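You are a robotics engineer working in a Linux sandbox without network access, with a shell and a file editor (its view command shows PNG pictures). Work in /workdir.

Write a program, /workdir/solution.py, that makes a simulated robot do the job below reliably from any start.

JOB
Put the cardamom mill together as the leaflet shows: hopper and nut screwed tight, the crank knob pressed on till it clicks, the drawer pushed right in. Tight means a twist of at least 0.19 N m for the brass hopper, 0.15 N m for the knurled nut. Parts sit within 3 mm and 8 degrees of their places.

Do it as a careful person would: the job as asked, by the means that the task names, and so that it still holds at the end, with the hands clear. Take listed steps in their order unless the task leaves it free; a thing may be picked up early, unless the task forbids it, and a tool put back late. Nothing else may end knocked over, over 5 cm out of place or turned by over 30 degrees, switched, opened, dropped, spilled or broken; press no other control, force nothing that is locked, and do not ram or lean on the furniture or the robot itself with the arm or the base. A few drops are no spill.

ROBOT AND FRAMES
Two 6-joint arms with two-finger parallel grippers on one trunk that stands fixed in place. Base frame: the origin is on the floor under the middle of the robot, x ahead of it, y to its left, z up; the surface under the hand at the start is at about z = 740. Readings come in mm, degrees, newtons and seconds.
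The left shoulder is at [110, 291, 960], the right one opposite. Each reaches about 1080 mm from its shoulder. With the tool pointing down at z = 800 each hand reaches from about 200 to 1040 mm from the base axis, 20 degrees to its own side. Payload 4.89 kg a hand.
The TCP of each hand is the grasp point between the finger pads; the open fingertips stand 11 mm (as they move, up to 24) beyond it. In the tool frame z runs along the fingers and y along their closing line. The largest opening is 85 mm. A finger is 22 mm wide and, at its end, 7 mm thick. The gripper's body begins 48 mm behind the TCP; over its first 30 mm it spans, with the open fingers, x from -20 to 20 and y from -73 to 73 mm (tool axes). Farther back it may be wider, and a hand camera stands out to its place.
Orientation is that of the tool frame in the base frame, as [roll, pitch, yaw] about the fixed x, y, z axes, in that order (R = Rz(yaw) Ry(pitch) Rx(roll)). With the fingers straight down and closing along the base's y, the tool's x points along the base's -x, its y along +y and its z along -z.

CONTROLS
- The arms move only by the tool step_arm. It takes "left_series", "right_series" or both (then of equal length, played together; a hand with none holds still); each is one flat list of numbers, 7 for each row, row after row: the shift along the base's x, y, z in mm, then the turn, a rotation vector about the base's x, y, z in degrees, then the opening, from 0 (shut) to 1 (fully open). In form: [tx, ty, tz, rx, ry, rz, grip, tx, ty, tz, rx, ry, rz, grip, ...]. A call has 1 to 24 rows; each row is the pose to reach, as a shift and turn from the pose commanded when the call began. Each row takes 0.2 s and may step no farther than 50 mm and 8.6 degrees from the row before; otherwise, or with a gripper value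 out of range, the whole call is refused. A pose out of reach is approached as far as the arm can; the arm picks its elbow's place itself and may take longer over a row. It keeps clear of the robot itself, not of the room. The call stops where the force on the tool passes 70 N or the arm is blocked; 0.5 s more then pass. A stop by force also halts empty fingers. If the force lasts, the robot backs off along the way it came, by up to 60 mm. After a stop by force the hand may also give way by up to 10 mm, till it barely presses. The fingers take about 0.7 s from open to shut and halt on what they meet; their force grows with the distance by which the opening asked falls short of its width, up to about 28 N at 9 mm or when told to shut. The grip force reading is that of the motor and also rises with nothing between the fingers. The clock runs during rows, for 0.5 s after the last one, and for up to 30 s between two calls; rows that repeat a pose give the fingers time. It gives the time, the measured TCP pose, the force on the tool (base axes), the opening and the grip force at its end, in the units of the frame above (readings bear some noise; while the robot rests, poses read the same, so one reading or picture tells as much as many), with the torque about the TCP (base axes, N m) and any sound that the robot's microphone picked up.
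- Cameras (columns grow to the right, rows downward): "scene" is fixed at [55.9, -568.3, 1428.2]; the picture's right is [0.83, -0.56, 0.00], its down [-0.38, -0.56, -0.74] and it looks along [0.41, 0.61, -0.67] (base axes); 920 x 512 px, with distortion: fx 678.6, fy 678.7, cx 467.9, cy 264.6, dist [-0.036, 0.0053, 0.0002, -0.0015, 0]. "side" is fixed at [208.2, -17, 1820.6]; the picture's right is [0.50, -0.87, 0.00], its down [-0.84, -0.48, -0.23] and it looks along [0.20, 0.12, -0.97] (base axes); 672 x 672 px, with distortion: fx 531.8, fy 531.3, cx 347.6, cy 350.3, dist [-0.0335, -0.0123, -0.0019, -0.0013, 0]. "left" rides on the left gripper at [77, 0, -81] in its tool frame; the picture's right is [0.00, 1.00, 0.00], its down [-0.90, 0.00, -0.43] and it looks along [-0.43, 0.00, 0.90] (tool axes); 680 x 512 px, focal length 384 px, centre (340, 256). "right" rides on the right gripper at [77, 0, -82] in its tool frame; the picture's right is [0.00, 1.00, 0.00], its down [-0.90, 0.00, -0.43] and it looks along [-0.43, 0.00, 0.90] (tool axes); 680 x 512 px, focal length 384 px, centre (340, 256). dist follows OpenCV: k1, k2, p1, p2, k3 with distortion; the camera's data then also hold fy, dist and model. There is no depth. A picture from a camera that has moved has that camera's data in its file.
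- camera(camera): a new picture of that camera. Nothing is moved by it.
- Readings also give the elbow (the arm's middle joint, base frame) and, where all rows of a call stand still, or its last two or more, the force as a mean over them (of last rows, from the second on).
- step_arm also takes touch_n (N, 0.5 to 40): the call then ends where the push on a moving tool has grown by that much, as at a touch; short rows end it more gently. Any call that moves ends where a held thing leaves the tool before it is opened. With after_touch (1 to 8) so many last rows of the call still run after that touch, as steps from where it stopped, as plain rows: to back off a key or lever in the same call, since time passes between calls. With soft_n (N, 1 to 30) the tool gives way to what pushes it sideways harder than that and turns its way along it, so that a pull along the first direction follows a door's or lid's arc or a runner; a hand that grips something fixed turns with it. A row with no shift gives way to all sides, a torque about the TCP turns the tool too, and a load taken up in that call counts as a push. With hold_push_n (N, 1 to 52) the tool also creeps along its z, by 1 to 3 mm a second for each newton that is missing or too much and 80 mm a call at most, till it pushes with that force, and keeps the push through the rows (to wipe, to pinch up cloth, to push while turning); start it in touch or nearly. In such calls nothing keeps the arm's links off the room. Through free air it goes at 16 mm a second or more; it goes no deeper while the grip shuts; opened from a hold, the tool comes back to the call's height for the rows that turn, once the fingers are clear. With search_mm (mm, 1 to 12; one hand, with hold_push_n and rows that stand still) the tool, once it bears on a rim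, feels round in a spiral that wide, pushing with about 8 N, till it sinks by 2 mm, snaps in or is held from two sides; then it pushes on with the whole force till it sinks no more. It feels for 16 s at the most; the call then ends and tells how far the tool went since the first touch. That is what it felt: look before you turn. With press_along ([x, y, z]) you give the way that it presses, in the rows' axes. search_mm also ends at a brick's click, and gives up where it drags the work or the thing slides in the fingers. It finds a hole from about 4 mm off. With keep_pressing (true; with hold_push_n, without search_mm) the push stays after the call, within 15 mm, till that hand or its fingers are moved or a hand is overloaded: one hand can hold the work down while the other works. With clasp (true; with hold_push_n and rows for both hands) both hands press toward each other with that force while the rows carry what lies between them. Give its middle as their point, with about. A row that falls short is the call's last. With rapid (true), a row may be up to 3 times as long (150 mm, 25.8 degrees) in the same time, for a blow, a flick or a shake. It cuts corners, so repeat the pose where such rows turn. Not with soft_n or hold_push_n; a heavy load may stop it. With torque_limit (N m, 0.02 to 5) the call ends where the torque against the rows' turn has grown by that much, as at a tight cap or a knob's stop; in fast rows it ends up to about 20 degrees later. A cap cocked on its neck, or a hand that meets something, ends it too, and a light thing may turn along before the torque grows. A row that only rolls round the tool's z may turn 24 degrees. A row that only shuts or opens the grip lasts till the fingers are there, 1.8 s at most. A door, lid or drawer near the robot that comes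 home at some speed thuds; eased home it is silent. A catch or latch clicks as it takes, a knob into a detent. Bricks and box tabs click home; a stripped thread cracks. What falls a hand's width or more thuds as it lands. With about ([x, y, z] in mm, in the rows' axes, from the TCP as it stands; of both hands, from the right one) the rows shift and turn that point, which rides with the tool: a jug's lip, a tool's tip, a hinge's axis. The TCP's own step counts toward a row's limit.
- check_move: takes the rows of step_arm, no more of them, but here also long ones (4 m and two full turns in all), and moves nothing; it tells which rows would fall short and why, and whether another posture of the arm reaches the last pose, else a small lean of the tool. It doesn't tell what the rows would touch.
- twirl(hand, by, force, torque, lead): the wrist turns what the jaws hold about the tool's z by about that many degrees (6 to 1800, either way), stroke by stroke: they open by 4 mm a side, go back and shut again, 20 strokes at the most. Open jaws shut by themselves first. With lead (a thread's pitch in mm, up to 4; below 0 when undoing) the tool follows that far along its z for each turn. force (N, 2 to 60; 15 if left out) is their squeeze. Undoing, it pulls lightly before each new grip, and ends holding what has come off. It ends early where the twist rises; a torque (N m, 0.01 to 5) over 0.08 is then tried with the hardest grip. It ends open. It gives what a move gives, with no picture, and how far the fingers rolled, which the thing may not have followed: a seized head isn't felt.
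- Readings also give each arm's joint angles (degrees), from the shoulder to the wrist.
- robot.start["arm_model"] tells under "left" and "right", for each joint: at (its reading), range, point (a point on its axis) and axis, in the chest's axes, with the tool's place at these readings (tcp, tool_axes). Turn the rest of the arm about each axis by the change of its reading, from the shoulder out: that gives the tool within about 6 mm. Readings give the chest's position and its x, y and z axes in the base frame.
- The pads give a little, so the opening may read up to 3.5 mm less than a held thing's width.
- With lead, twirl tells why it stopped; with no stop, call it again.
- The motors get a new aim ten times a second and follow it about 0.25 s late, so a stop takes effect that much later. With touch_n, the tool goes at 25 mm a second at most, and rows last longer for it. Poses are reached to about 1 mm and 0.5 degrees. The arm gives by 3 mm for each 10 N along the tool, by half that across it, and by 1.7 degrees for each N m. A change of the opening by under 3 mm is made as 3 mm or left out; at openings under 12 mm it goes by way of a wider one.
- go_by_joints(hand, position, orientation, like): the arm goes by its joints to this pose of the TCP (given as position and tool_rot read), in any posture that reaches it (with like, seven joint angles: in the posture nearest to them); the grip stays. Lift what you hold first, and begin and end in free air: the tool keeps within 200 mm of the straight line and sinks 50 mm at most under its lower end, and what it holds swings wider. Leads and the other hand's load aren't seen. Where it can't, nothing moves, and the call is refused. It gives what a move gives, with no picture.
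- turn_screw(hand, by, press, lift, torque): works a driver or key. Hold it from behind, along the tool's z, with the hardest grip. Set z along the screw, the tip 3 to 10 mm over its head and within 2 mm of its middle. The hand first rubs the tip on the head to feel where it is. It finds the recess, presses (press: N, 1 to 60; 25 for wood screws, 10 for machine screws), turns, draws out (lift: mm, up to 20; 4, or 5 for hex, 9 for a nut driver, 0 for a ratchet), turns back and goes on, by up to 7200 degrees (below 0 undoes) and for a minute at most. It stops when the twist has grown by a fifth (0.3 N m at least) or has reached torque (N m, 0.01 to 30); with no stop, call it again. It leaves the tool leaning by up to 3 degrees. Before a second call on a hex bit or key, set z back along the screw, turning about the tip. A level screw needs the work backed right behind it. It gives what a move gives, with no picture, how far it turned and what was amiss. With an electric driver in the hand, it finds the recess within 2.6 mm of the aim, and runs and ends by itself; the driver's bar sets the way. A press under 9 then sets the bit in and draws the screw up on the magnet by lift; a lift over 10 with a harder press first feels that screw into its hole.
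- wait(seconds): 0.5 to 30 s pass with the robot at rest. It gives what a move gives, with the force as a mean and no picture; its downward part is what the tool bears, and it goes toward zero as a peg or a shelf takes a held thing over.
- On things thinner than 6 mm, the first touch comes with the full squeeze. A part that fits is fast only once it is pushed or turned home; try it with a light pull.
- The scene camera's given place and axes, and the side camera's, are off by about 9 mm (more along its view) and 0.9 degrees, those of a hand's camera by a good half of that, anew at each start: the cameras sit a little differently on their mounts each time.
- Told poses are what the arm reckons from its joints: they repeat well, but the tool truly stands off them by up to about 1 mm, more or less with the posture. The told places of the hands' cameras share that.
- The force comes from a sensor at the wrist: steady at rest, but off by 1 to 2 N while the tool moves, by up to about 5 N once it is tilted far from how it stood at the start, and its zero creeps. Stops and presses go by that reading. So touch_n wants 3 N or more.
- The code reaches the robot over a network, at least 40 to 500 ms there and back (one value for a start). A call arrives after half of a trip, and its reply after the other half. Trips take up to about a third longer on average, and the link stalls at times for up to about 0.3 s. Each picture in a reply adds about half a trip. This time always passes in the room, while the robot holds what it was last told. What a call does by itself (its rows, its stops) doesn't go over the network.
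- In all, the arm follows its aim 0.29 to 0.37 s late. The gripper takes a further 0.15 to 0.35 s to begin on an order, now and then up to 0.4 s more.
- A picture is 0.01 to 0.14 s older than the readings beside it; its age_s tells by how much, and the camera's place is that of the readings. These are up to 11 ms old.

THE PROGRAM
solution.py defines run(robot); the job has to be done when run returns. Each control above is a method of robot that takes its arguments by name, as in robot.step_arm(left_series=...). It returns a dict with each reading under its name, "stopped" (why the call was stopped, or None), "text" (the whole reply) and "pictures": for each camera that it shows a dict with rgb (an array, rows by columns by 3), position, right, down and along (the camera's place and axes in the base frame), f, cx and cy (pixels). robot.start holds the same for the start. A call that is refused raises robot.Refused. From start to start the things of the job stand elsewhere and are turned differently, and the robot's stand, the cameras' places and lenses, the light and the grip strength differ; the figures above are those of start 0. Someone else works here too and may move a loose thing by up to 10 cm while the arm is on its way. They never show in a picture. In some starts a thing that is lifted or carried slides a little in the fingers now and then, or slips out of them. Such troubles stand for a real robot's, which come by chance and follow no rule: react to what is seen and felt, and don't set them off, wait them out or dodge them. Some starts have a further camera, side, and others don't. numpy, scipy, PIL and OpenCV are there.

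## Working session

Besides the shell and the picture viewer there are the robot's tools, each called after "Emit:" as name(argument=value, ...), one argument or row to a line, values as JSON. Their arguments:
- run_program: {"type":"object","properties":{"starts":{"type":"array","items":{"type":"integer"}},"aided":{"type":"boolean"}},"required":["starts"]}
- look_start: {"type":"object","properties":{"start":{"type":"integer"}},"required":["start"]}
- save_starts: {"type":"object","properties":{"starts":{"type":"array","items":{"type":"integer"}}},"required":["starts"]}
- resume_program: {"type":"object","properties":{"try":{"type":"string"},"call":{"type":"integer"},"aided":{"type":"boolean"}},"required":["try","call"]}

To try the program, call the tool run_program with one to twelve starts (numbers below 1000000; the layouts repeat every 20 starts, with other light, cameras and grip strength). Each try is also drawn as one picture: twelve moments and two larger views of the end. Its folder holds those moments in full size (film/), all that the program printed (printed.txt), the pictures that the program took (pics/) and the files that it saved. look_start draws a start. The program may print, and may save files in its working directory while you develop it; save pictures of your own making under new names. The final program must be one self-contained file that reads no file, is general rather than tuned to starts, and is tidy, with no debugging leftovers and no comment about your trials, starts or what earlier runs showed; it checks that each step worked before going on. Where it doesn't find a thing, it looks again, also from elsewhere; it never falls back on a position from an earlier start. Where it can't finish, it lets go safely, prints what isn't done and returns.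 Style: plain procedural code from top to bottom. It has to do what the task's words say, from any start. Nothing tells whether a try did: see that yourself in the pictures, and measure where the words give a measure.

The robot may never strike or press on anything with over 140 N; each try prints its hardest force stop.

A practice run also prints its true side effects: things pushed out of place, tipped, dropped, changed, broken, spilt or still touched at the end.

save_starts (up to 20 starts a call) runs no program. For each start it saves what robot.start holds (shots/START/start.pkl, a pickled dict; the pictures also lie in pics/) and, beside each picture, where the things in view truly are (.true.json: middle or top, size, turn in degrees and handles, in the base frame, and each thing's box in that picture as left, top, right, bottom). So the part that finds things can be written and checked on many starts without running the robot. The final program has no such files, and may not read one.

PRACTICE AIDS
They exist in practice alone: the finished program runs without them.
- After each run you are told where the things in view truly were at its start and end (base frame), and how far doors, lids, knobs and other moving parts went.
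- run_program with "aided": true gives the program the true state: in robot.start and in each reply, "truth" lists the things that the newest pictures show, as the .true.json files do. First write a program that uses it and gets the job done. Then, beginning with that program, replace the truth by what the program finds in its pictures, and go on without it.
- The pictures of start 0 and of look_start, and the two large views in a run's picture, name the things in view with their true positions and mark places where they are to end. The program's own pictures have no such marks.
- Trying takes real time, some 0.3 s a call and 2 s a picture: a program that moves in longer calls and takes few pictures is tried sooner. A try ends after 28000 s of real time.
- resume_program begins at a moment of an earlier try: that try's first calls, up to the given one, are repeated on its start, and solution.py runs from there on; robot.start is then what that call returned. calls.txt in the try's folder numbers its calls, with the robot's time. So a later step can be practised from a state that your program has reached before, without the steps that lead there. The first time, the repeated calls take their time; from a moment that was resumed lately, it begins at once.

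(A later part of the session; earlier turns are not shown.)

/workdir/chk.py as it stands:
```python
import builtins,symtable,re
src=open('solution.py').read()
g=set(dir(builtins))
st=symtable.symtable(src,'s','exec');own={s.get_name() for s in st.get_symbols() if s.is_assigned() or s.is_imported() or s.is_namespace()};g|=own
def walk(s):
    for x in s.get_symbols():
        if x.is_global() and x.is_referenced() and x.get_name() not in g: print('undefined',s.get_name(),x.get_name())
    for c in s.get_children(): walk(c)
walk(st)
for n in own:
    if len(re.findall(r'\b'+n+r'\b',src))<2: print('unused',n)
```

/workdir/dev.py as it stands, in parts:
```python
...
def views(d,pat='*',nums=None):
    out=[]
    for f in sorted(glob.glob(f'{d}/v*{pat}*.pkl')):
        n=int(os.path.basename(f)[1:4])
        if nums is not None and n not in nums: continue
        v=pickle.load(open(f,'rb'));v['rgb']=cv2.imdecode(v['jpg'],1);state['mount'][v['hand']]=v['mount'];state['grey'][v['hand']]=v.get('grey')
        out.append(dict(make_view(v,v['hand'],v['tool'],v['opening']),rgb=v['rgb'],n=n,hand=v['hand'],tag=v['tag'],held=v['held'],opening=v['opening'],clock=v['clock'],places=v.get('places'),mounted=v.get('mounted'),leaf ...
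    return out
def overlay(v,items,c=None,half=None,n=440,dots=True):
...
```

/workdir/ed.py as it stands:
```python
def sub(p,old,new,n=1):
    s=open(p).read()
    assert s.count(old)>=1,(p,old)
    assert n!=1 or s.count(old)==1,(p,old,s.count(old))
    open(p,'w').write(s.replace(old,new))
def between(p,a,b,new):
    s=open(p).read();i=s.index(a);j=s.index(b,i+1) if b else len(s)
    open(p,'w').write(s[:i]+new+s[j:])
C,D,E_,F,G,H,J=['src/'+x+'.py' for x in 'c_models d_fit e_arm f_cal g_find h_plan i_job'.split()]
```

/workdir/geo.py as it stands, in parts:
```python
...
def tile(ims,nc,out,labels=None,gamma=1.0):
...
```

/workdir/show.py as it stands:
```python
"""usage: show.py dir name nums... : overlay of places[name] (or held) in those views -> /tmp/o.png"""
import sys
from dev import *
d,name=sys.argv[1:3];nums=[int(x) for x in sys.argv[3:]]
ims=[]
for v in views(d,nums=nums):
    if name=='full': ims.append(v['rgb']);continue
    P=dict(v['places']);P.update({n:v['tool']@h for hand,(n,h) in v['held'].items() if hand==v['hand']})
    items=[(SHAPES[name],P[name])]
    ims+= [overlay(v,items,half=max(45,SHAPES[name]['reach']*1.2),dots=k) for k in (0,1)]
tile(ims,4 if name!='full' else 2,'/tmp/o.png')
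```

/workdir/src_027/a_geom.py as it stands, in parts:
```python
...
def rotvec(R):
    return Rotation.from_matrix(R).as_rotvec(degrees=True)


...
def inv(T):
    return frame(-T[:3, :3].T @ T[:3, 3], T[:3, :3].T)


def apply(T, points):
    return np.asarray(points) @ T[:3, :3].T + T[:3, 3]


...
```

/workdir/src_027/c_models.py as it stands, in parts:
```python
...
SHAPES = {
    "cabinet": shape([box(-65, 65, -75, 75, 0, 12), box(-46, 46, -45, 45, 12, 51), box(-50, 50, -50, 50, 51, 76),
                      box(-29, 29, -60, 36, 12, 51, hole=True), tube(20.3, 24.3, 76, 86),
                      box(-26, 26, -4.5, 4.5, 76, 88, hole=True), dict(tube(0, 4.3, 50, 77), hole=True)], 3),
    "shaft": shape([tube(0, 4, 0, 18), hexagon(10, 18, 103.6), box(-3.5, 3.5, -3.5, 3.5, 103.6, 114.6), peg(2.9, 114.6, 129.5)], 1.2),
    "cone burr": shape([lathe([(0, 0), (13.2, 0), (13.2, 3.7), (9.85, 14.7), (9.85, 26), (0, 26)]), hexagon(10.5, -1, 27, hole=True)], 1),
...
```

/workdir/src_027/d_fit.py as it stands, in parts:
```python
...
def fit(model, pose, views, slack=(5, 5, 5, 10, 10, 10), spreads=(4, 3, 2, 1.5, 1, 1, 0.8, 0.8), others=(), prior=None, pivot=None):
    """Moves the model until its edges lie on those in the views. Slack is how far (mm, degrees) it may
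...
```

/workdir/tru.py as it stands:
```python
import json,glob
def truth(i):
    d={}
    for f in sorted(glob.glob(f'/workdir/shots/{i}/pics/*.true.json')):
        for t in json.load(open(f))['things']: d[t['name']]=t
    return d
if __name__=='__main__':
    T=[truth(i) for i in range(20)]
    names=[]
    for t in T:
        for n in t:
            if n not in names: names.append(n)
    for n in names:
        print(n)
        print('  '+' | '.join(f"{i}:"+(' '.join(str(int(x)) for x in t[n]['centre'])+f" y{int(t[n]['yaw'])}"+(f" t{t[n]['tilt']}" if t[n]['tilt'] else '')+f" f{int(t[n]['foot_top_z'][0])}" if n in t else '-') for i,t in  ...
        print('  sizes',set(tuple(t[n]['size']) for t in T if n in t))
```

```bash
cd /workdir
for s in 43 48 58 44 53 59; do echo "-- $s"; grep -E "route knob.*True|held knob|kept/swept|peck knob|inspect knob" runs/028_start$s/log.txt | sed -n '/route knob/,/inspect knob/p' | cut -d' ' -f4- | cut -c1-170; done
```

```text
-- 43
route knob right True pick [ 643.39 -269.82  777.82  -42.95   -3.67 -106.47] place [ 650.09   54.55  941.11   39.9     2.77 -106.35] 0.0
held knob | [-0.77 -0.27  0.03] [ 0.04 -0.8  -0.07] 0.71 | [1.74 0.43 2.57] [ 0.03  6.34 -2.42] 0.78
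kept/swept | [ 58.58  44.99 181.21] 0.59 | [ 58.56  44.84 181.15] 0.60
peck knob [0. 0. 0.] z 181.5 goal 167.4 F [-2.7  1.4  0.3]
peck knob [1. 0. 0.] z 181.3 goal 167.4 F [-2.5  1.2 -0.3]
peck knob [-1.  0.  0.] z 180.2 goal 167.4 F [-2.9  1.2 -1.2]
peck knob [0. 1. 0.] z 180.3 goal 167.4 F [-2.1  0.9 -1. ]
peck knob [ 0. -1.  0.] z 167.1 goal 167.4 F [-2.6  1.  -1.2]
kept/swept | [ 58.3   44.48 180.51] 0.71 | [ 58.17  44.85 181.16] 0.70
inspect knob [ 57.78  44.81 163.67] yaw 37.5 tilt [2.25 0.38] far -1.6 score 0.73
-- 48
route knob left True pick [ 387.1  -261.78  769.41   30.13  -15.17  -49.11] place [527.1  151.23 940.57   4.43 -49.8   21.01] 0.0
held knob | [-0.16 -0.02  0.1 ] [ 0.03 -0.79 -0.58] 0.75 | [ 0.37 -0.14 -0.81] [-0.    0.01 -1.04] 0.78
kept/swept | [-15.69  70.44 182.32] 0.67 | [-15.38  70.54 182.12] 0.66
peck knob [0. 0. 0.] z 167.9 goal 168.5 F [0.8 0.8 4.5]
kept/swept | [-14.15  70.91 182.41] 0.65 | [-14.37  70.71 182.11] 0.63
inspect knob [-14.56  70.53 164.69] yaw 100.4 tilt [-0.61  1.9 ] far -0.6 score 0.72
-- 58
route knob right True pick [ 443.91 -324.69  790.71   -0.04    0.34   12.48] place [455.87  11.96 945.29   0.    -0.   -83.55] 0.0
held knob | [ 0.32 -0.14 -0.66] [0.   0.1  0.01] 0.76 | [ 0.74 -0.13 -1.5 ] [ 0.01 -0.4   0.08] 0.86
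kept/swept | [-72.78   1.5  182.31] 0.61 | [-72.98   1.25 181.66] 0.59
peck knob [0. 0. 0.] z 167.5 goal 168.5 F [-0.5  1.1  0.4]
kept/swept | [-73.48   1.52 182.37] 0.61 | [-73.09   2.12 181.52] 0.64
inspect knob [-73.31   1.73 164.38] yaw 178.5 tilt [-2.25  0.25] far -0.9 score 0.72
-- 44
route knob right True pick [ 475.44 -275.15  790.46   -0.03    0.26    5.1 ] place [505.07  66.06 943.75   0.    -0.   -82.99] 0.0
held knob | [ 0.23 -0.31 -0.36] [ 0.34  0.17 -0.04] 0.75 | [ 0.54 -0.31 -1.  ] [ 0.39 -0.41 -0.12] 0.81
kept/swept | [-22.47 -68.46 181.4 ] 0.61 | [-22.2  -68.77 182.08] 0.59
peck knob [0. 0. 0.] z 181.2 goal 167.6 F [ 0.  -0.2  1.6]
peck knob [1. 0. 0.] z 180.9 goal 167.6 F [0.1 0.3 1.4]
peck knob [-1.  0.  0.] z 181.2 goal 167.6 F [ 0.3 -0.3  1.3]
peck knob [0. 1. 0.] z 166.8 goal 167.6 F [0.3 0.9 2. ]
kept/swept | [-23.36 -68.93 181.27] 0.64 | [-23.04 -68.79 181.94] 0.63
inspect knob [-22.62 -69.14 164.36] yaw -109.4 tilt [-0.93 -1.47] far -0.9 score 0.67
-- 53
route knob right True pick [ 554.85 -212.54  779.79  -33.2     2.53   60.19] place [614.19  95.27 940.23  19.45 -46.06  -8.46] 0.0
held knob | [-0.24 -0.3   0.25] [ 0.04 -0.81 -0.09] 0.74 | [ 0.61 -0.52 -2.31] [ 0.14 -2.69 -0.31] 0.88
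kept/swept | [-10.03 -71.91 182.69] 0.63 | [-11.04 -72.2  181.6 ] 0.58
peck knob [0. 0. 0.] z 183.3 goal 168.9 F [-0.7  2.4 -0.9]
peck knob [1. 0. 0.] z 183.6 goal 168.9 F [-0.5  1.8 -0.4]
peck knob [-1.  0.  0.] z 167.2 goal 168.9 F [0.  2.4 0.3]
kept/swept | [-12.62 -72.59 182.8 ] 0.64 | [-12.42 -72.   181.61] 0.64
inspect knob [-12.16 -72.14 164.96] yaw -99.0 tilt [-0.57 -1.18] far -0.3 score 0.68
-- 59
route knob right True pick [ 793.91 -282.67  778.03  -34.06    0.4    76.57] place [747.93  33.78 938.22  24.8  -43.41   4.75] 0.0
held knob | [ 0.31  0.28 -0.15] [-0.07 -0.11  0.69] 0.83 | [ 0.19  0.28 -0.43] [-0.02 -1.75  0.91] 0.86
kept/swept | [ 14.54  70.95 181.77] 0.54 | [ 15.52  71.11 181.24] 0.54
peck knob [0. 0. 0.] z 167.0 goal 168.0 F [-0.4  1.2  2.3]
kept/swept | [ 15.24  71.71 181.35] 0.65 | [ 14.91  71.39 181.6 ] 0.66
inspect knob [ 14.64  71.3  164.92] yaw 78.3 tilt [0.9  1.61] far -0.3 score 0.74
```

```bash
cd /workdir && sed -n '/== ring burr pick/,/== hopper pick/p' runs/028_start58/log.txt | cut -d' ' -f2,4- | cut -c1-170; python3 show.py runs/028_start58 "ring burr" 32 33 34 35
```

```text
v29 == ring burr pick cpu 48
v31 close ring burr [561.   154.53 747.19] yaw 54.9 tilt [22.21  0.03] 0.76 unlike 1.0
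v31 route ring burr right True pick [565.7  149.25 779.63  15.65  -3.03  -6.29] place [446.42 -69.13 847.41  28.94  -7.9   55.96] 0.0
v32 close ring burr [561.02 154.49 747.31] yaw 55.0 tilt [22.34  0.11] 0.73 unlike 0.8
v32 gripped ring burr 38.4 off [ 0.24 -0.58  0.5 ] F [-0.1 -0.4  0.3]
v32 == ring burr put cpu 49
v33 held ring burr | [-0.66 -0.42  0.21] [-0.23 -0.83 -0.54] 0.60 | [-0.89 -0.45  0.51] [-0.25 -0.97 -0.48] 0.61
v33 cabinet [448.96 -60.22 739.66] yaw -85.1 tilt [-0.02 -0.  ] 0.84 moved [ 0.53 -0.12 -0.03]
v33 spin [449.09 -60.38 795.85] yaw 90.0 tilt [0.   0.09] 0.77 [449.09 -60.42 796.01] yaw 90.0 tilt [-0.02  0.06] 0.78
v33 shaft tip [ -0.04   0.21 185.69] 90.0 0.77
v33 peck ring burr [0. 0. 0.] z 84.7 goal 80.1 F [0.7 0.2 0.2]
v33 peck ring burr [0. 0. 0.] z 84.9 goal 80.1 F [ 0.  -0.3 -0.2]
v33 peck ring burr [0. 0. 5.] z 85.8 goal 80.1 F [-0.3 -0.4 -0.1]
v33 peck ring burr [ 0.  0. -5.] z 86.0 goal 80.1 F [ 0.1 -0.3  0.7]
v33 peck ring burr [1. 0. 0.] z 85.9 goal 80.1 F [ 0.  -0.1  1.1]
v33 peck ring burr [-1.  0.  0.] z 85.7 goal 80.1 F [ 0.6 -0.4  0.5]
v33 peck ring burr [0. 1. 0.] z 85.0 goal 80.1 F [-0.1 -1.   0.2]
v33 peck ring burr [ 0. -1.  0.] z 86.2 goal 80.1 F [ 0.3 -0.2  0.7]
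v33 peck ring burr [ 0.  0. 10.] z 86.7 goal 80.1 F [ 0.2 -0.7  0.4]
v33 peck ring burr [  0.   0. -10.] z 86.3 goal 80.1 F [ 0.2 -0.5  0.7]
v33 peck ring burr [ 0.  0. 16.] z 85.9 goal 80.1 F [ 0.  -0.6  1. ]
v33 peck ring burr [  0.   0. -16.] z 85.9 goal 80.1 F [0.  0.6 0.9]
v33 peck ring burr [ 0.  0. 23.] z 86.0 goal 80.1 F [ 0.4 -0.4  1.4]
v33 peck ring burr [  0.   0. -23.] z 86.2 goal 80.1 F [-0.2  0.1  0.1]
v33 peck ring burr [ 0.  0. 30.] z 86.1 goal 80.1 F [ 0.  -0.6  1.5]
v33 == ring burr inspect cpu 51
v35 cabinet [449.23 -59.66 739.74] yaw -85.1 tilt [-0.02 -0.  ] 0.69 moved [-0.53  0.32  0.08]
v35 inspect ring burr [ 1.67 -0.07 86.33] yaw -153.2 tilt [0.03 0.03] far 10.3 score 0.76
v35 TROUBLE ring burr the ring burr isn't on its seat
v35 == ring burr pick cpu 51
v37 close ring burr [449.09 -60.67 825.37] yaw 121.9 tilt [ 0.03 -0.3 ] 0.72 unlike 0.8
v37 route ring burr right True pick [441.4  -54.78 857.12 -18.24 -23.55 101.25] place [453.33 -68.55 847.46  27.22  12.62 -76.55] 0.0
v38 close ring burr [449.08 -60.93 825.62] yaw 122.0 tilt [ 0.06 -0.27] 0.73 unlike 0.8
v38 gripped ring burr 38.4 off [-0.41 -0.43 -0.95] F [ 0.4  1.4 -0.3]
v38 == ring burr put cpu 53
v39 held ring burr | [ 0.02 -0.33 -0.44] [-0.44 -0.52 -0.16] 0.77 | [ 0.16 -0.33 -0.61] [-0.49 -0.47 -0.15] 0.78
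v39 cabinet [449.29 -59.91 739.7 ] yaw -85.1 tilt [-0.02 -0.01] 0.82 moved [ 0.26  0.03 -0.04]
v39 spin [449.29 -59.91 795.68] yaw 90.0 tilt [-0.06  0.08] 0.63 [449.29 -59.87 795.65] yaw 89.3 tilt [-0.04  0.04] 0.62
v39 shaft tip [ -0.21  -0.03 185.48] 90.0 0.63
v39 peck ring burr [0. 0. 0.] z 80.1 goal 79.5 F [ 0.7 -1.1  2.9]
v39 == ring burr inspect cpu 54
v41 cabinet [448.91 -59.85 739.69] yaw -85.1 tilt [-0.03 -0.01] 0.80 moved [-0.1  -0.37 -0.01]
v41 inspect ring burr [ 0.61 -0.17 76.02] yaw 1.7 tilt [0.74 0.13] far 0.0 score 0.69
v41 == hopper pick cpu 55
```

View /tmp/o.png

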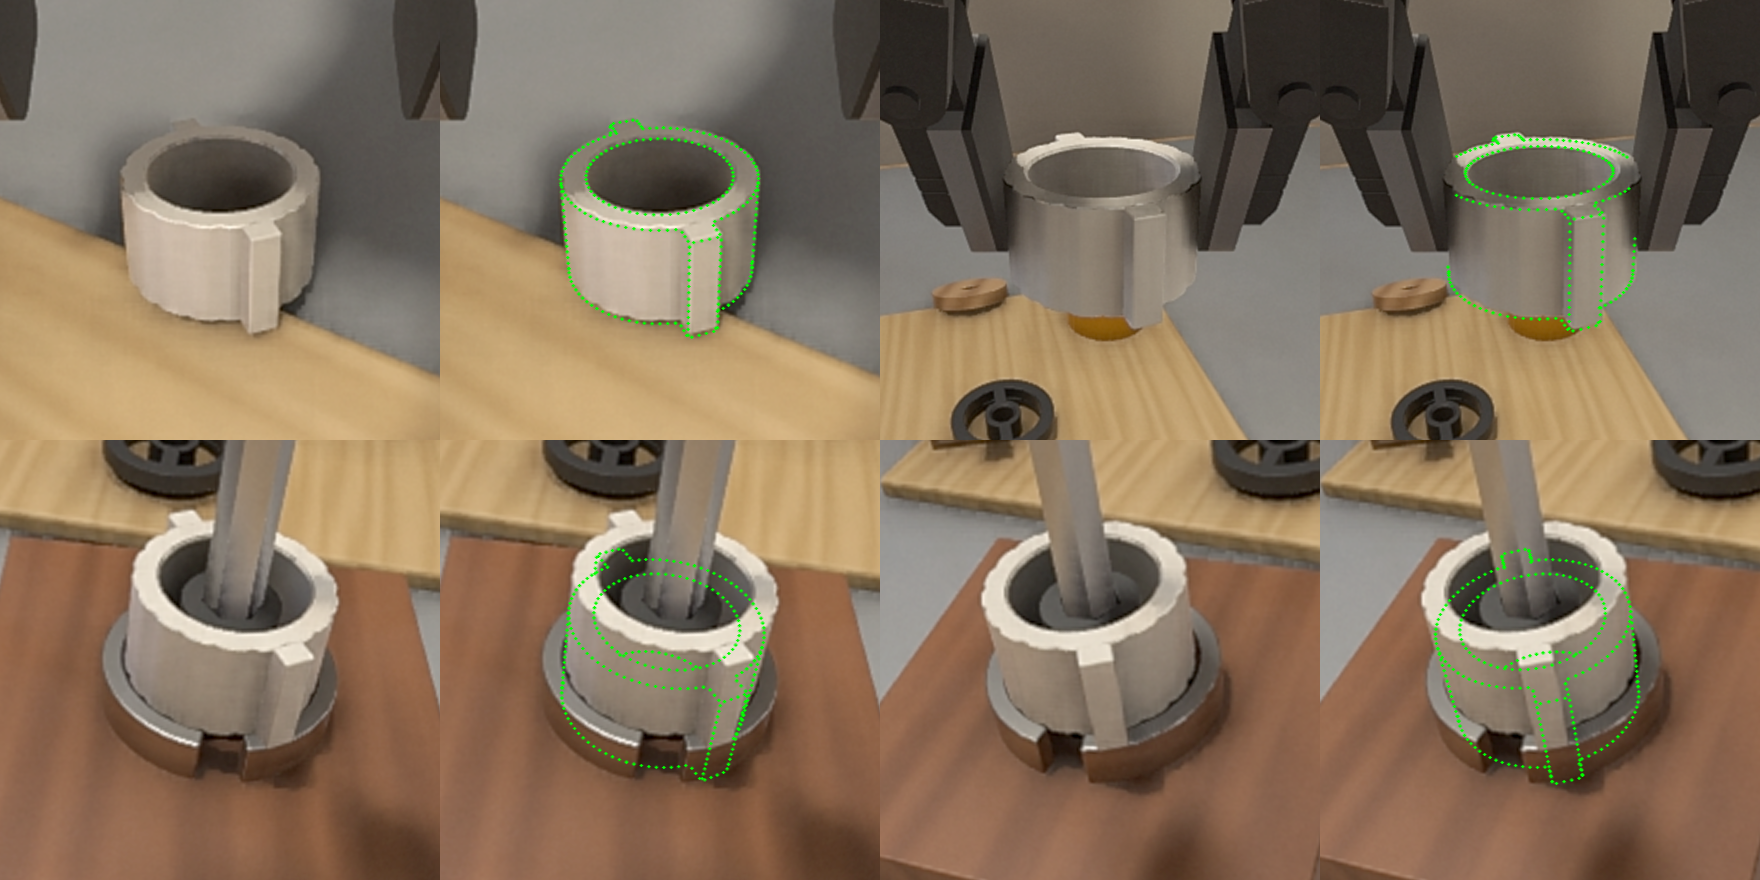

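```bash
cd /workdir && python3 - <<'E'
from dev import *
ims=[]
for s in (53,58,48,59):
  for name in ('knob','hopper'):
    v=views(f'runs/028_start{s}',pat=name+'_put')[-1]
    n,h=v['held'][v['hand']];T=v['tool']@h
    P,sc=fit(SHAPES[name],T,[v],(3,3,3,5,5,5));print(s,name,(inv(v['tool'])@P-h)[:3,3],rotvec((inv(v['tool'])@P)[:3,:3]@h[:3,:3].T),sc)
    ims+=[overlay(v,[(SHAPES[name],T)],n=420),overlay(v,[(SHAPES[name],P)],c=apply(T,SHAPES[name]['middle']),n=420)]
tile(ims,4,'/tmp/o.png')
E
grep -B8 -A3 "TROUBLE nut" runs/028_start44/log.txt | cut -c1-160; grep "search nut" runs/028_start44/log.txt | cut -c1-120; grep -h "held hopper" runs/02[678]*/log.txt | cut -c1-150
```

```text
53 knob [ 0.71 -0.47 -1.34] [ 0.18  0.43 -0.19] 0.7826502887710555
53 hopper [-0.04 -0.29 -0.2 ] [ 0.13 -0.15  0.26] 0.4829881946972964
58 knob [ 0.73 -0.13 -1.48] [-0.   -0.39  0.03] 0.8620363861514084
58 hopper [-0.07  0.02 -0.57] [ 0.18 -0.27 -1.59] 0.47886817904267837
48 knob [ 0.31 -0.17 -0.73] [ 0.53 -0.11 -0.71] 0.7672683047344042
48 hopper [ 1.04 -0.09  1.55] [ 0.26  0.52 -0.19] 0.4929148273105318
59 knob [ 0.54  0.28 -0.55] [-0.43 -0.1   0.51] 0.8421641634142798
59 hopper [1.51 0.29 0.77] [ 0.05  1.59 -0.  ] 0.4295650050315557
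[524 v60 c143] == washer inspect cpu 62
[530 v62 c146] cabinet [492.67  -4.66 739.06] yaw -172.2 tilt [0.02 0.  ] 0.63 moved [ 0.01 -0.41  0.03]
[530 v62 c146] inspect washer [ -0.21  -1.66 172.93] yaw 171.6 tilt [-0.2  -1.78] far 1.5 score 0.71
[530 v62 c146] == nut pick cpu 63
[536 v64 c148] close nut [ 432.74 -215.73  750.26] yaw -8.3 tilt [1.2  1.17] 0.66 unlike 0.9
[536 v64 c148] route nut right True pick [ 433.3  -215.18  777.4    -1.17    1.2     3.41] place [492.73  -4.64 941.71   0.    -0.    81.71] 0.0
[542 v65 c150] close nut [ 432.81 -215.62  750.26] yaw -7.7 tilt [0.74 0.78] 0.70 unlike 1.3
[548 v65 c152] gripped nut 0.0 off [-0.39  0.16  0.2 ] F [0.  0.3 0.7]
[551 v65 c154] TROUBLE nut the grip on the nut failed
[556 v65 c155] == survey cpu 64
[607 v77 c171] still draining board 0.56 0.2
[607 v77 c171] still bamboo board 0.60 0.3
[58 v12 c17] search nut [ 434.01 -215.02  750.21] yaw -1.8 tilt [-2.44 -0.97] 0.72 [0.32 0.32 0.12] [ 0.27 -1.02 -0.13]
[607 v77 c171] search nut [ 502.2  -254.07  750.14] yaw -2.1 tilt [ 0.43 -1.43] 0.72 [0.33 0.33 0.17 0.03] [ 0.29 -1.04 
[307 v36 c74] held hopper | [ 0.14  0.06 -0.66] [ 0.18  0.07 -0.12] 0.54 | [ 0.21  0.06 -0.74] [ 0.18  0.08 -0.1 ] 0.54
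[263 v36 c74] held hopper | [-0.2   0.09 -0.21] [-0.35 -0.35  0.1 ] 0.47 | [-0.15  0.08 -0.26] [-0.35 -0.34 -0.14] 0.46
[317 v39 c94] held hopper | [-0.54  0.11 -0.1 ] [-0.21 -0.56  0.  ] 0.51 | [-0.46  0.1  -0.17] [-0.21 -0.53 -0.03] 0.51
[400 v52 c110] held hopper | [-0.24 -0.03 -0.09] [ 0.02 -0.18  0.02] 0.50 | [-0.23 -0.03 -0.11] [ 0.01 -0.18 -0.08] 0.50
[338 v45 c108] held hopper | [ 0.22 -0.58 -0.44] [ 0.16 -0.31  0.05] 0.59 | [ 0.34 -0.58 -0.59] [ 0.16 -0.27 -1.01] 0.59
[274 v36 c77] held hopper | [-0.07  0.11 -0.81] [-0.16 -0.54  0.04] 0.44 | [ 0.31 -0.02 -1.02] [ 0.02 -0.32 -0.02] 0.46
[287 v39 c85] held hopper | [ 1.15 -0.11  0.6 ] [ 0.26  0.27 -0.2 ] 0.48 | [0.43 0.04 2.42] [ 0.08 -0.25  0.04] 0.59
[313 v50 c94] held hopper | [-0.06 -0.31 -0.16] [ 0.18 -0.1   0.02] 0.48 | [-0.04 -0.3  -0.2 ] [ 0.13 -0.14 -0.58] 0.48
[443 v45 c133] held hopper | [-0.25 -0.05 -0.43] [ 0.29 -0.32 -0.09] 0.48 | [-0.08  0.   -0.57] [ 0.19 -0.28 -0.41] 0.48
[261 v36 c76] held hopper | [1.67 0.29 0.41] [ 0.    1.58 -0.06] 0.42 | [1.   0.29 2.57] [ 0.04 -2.17 -0.96] 0.56
```

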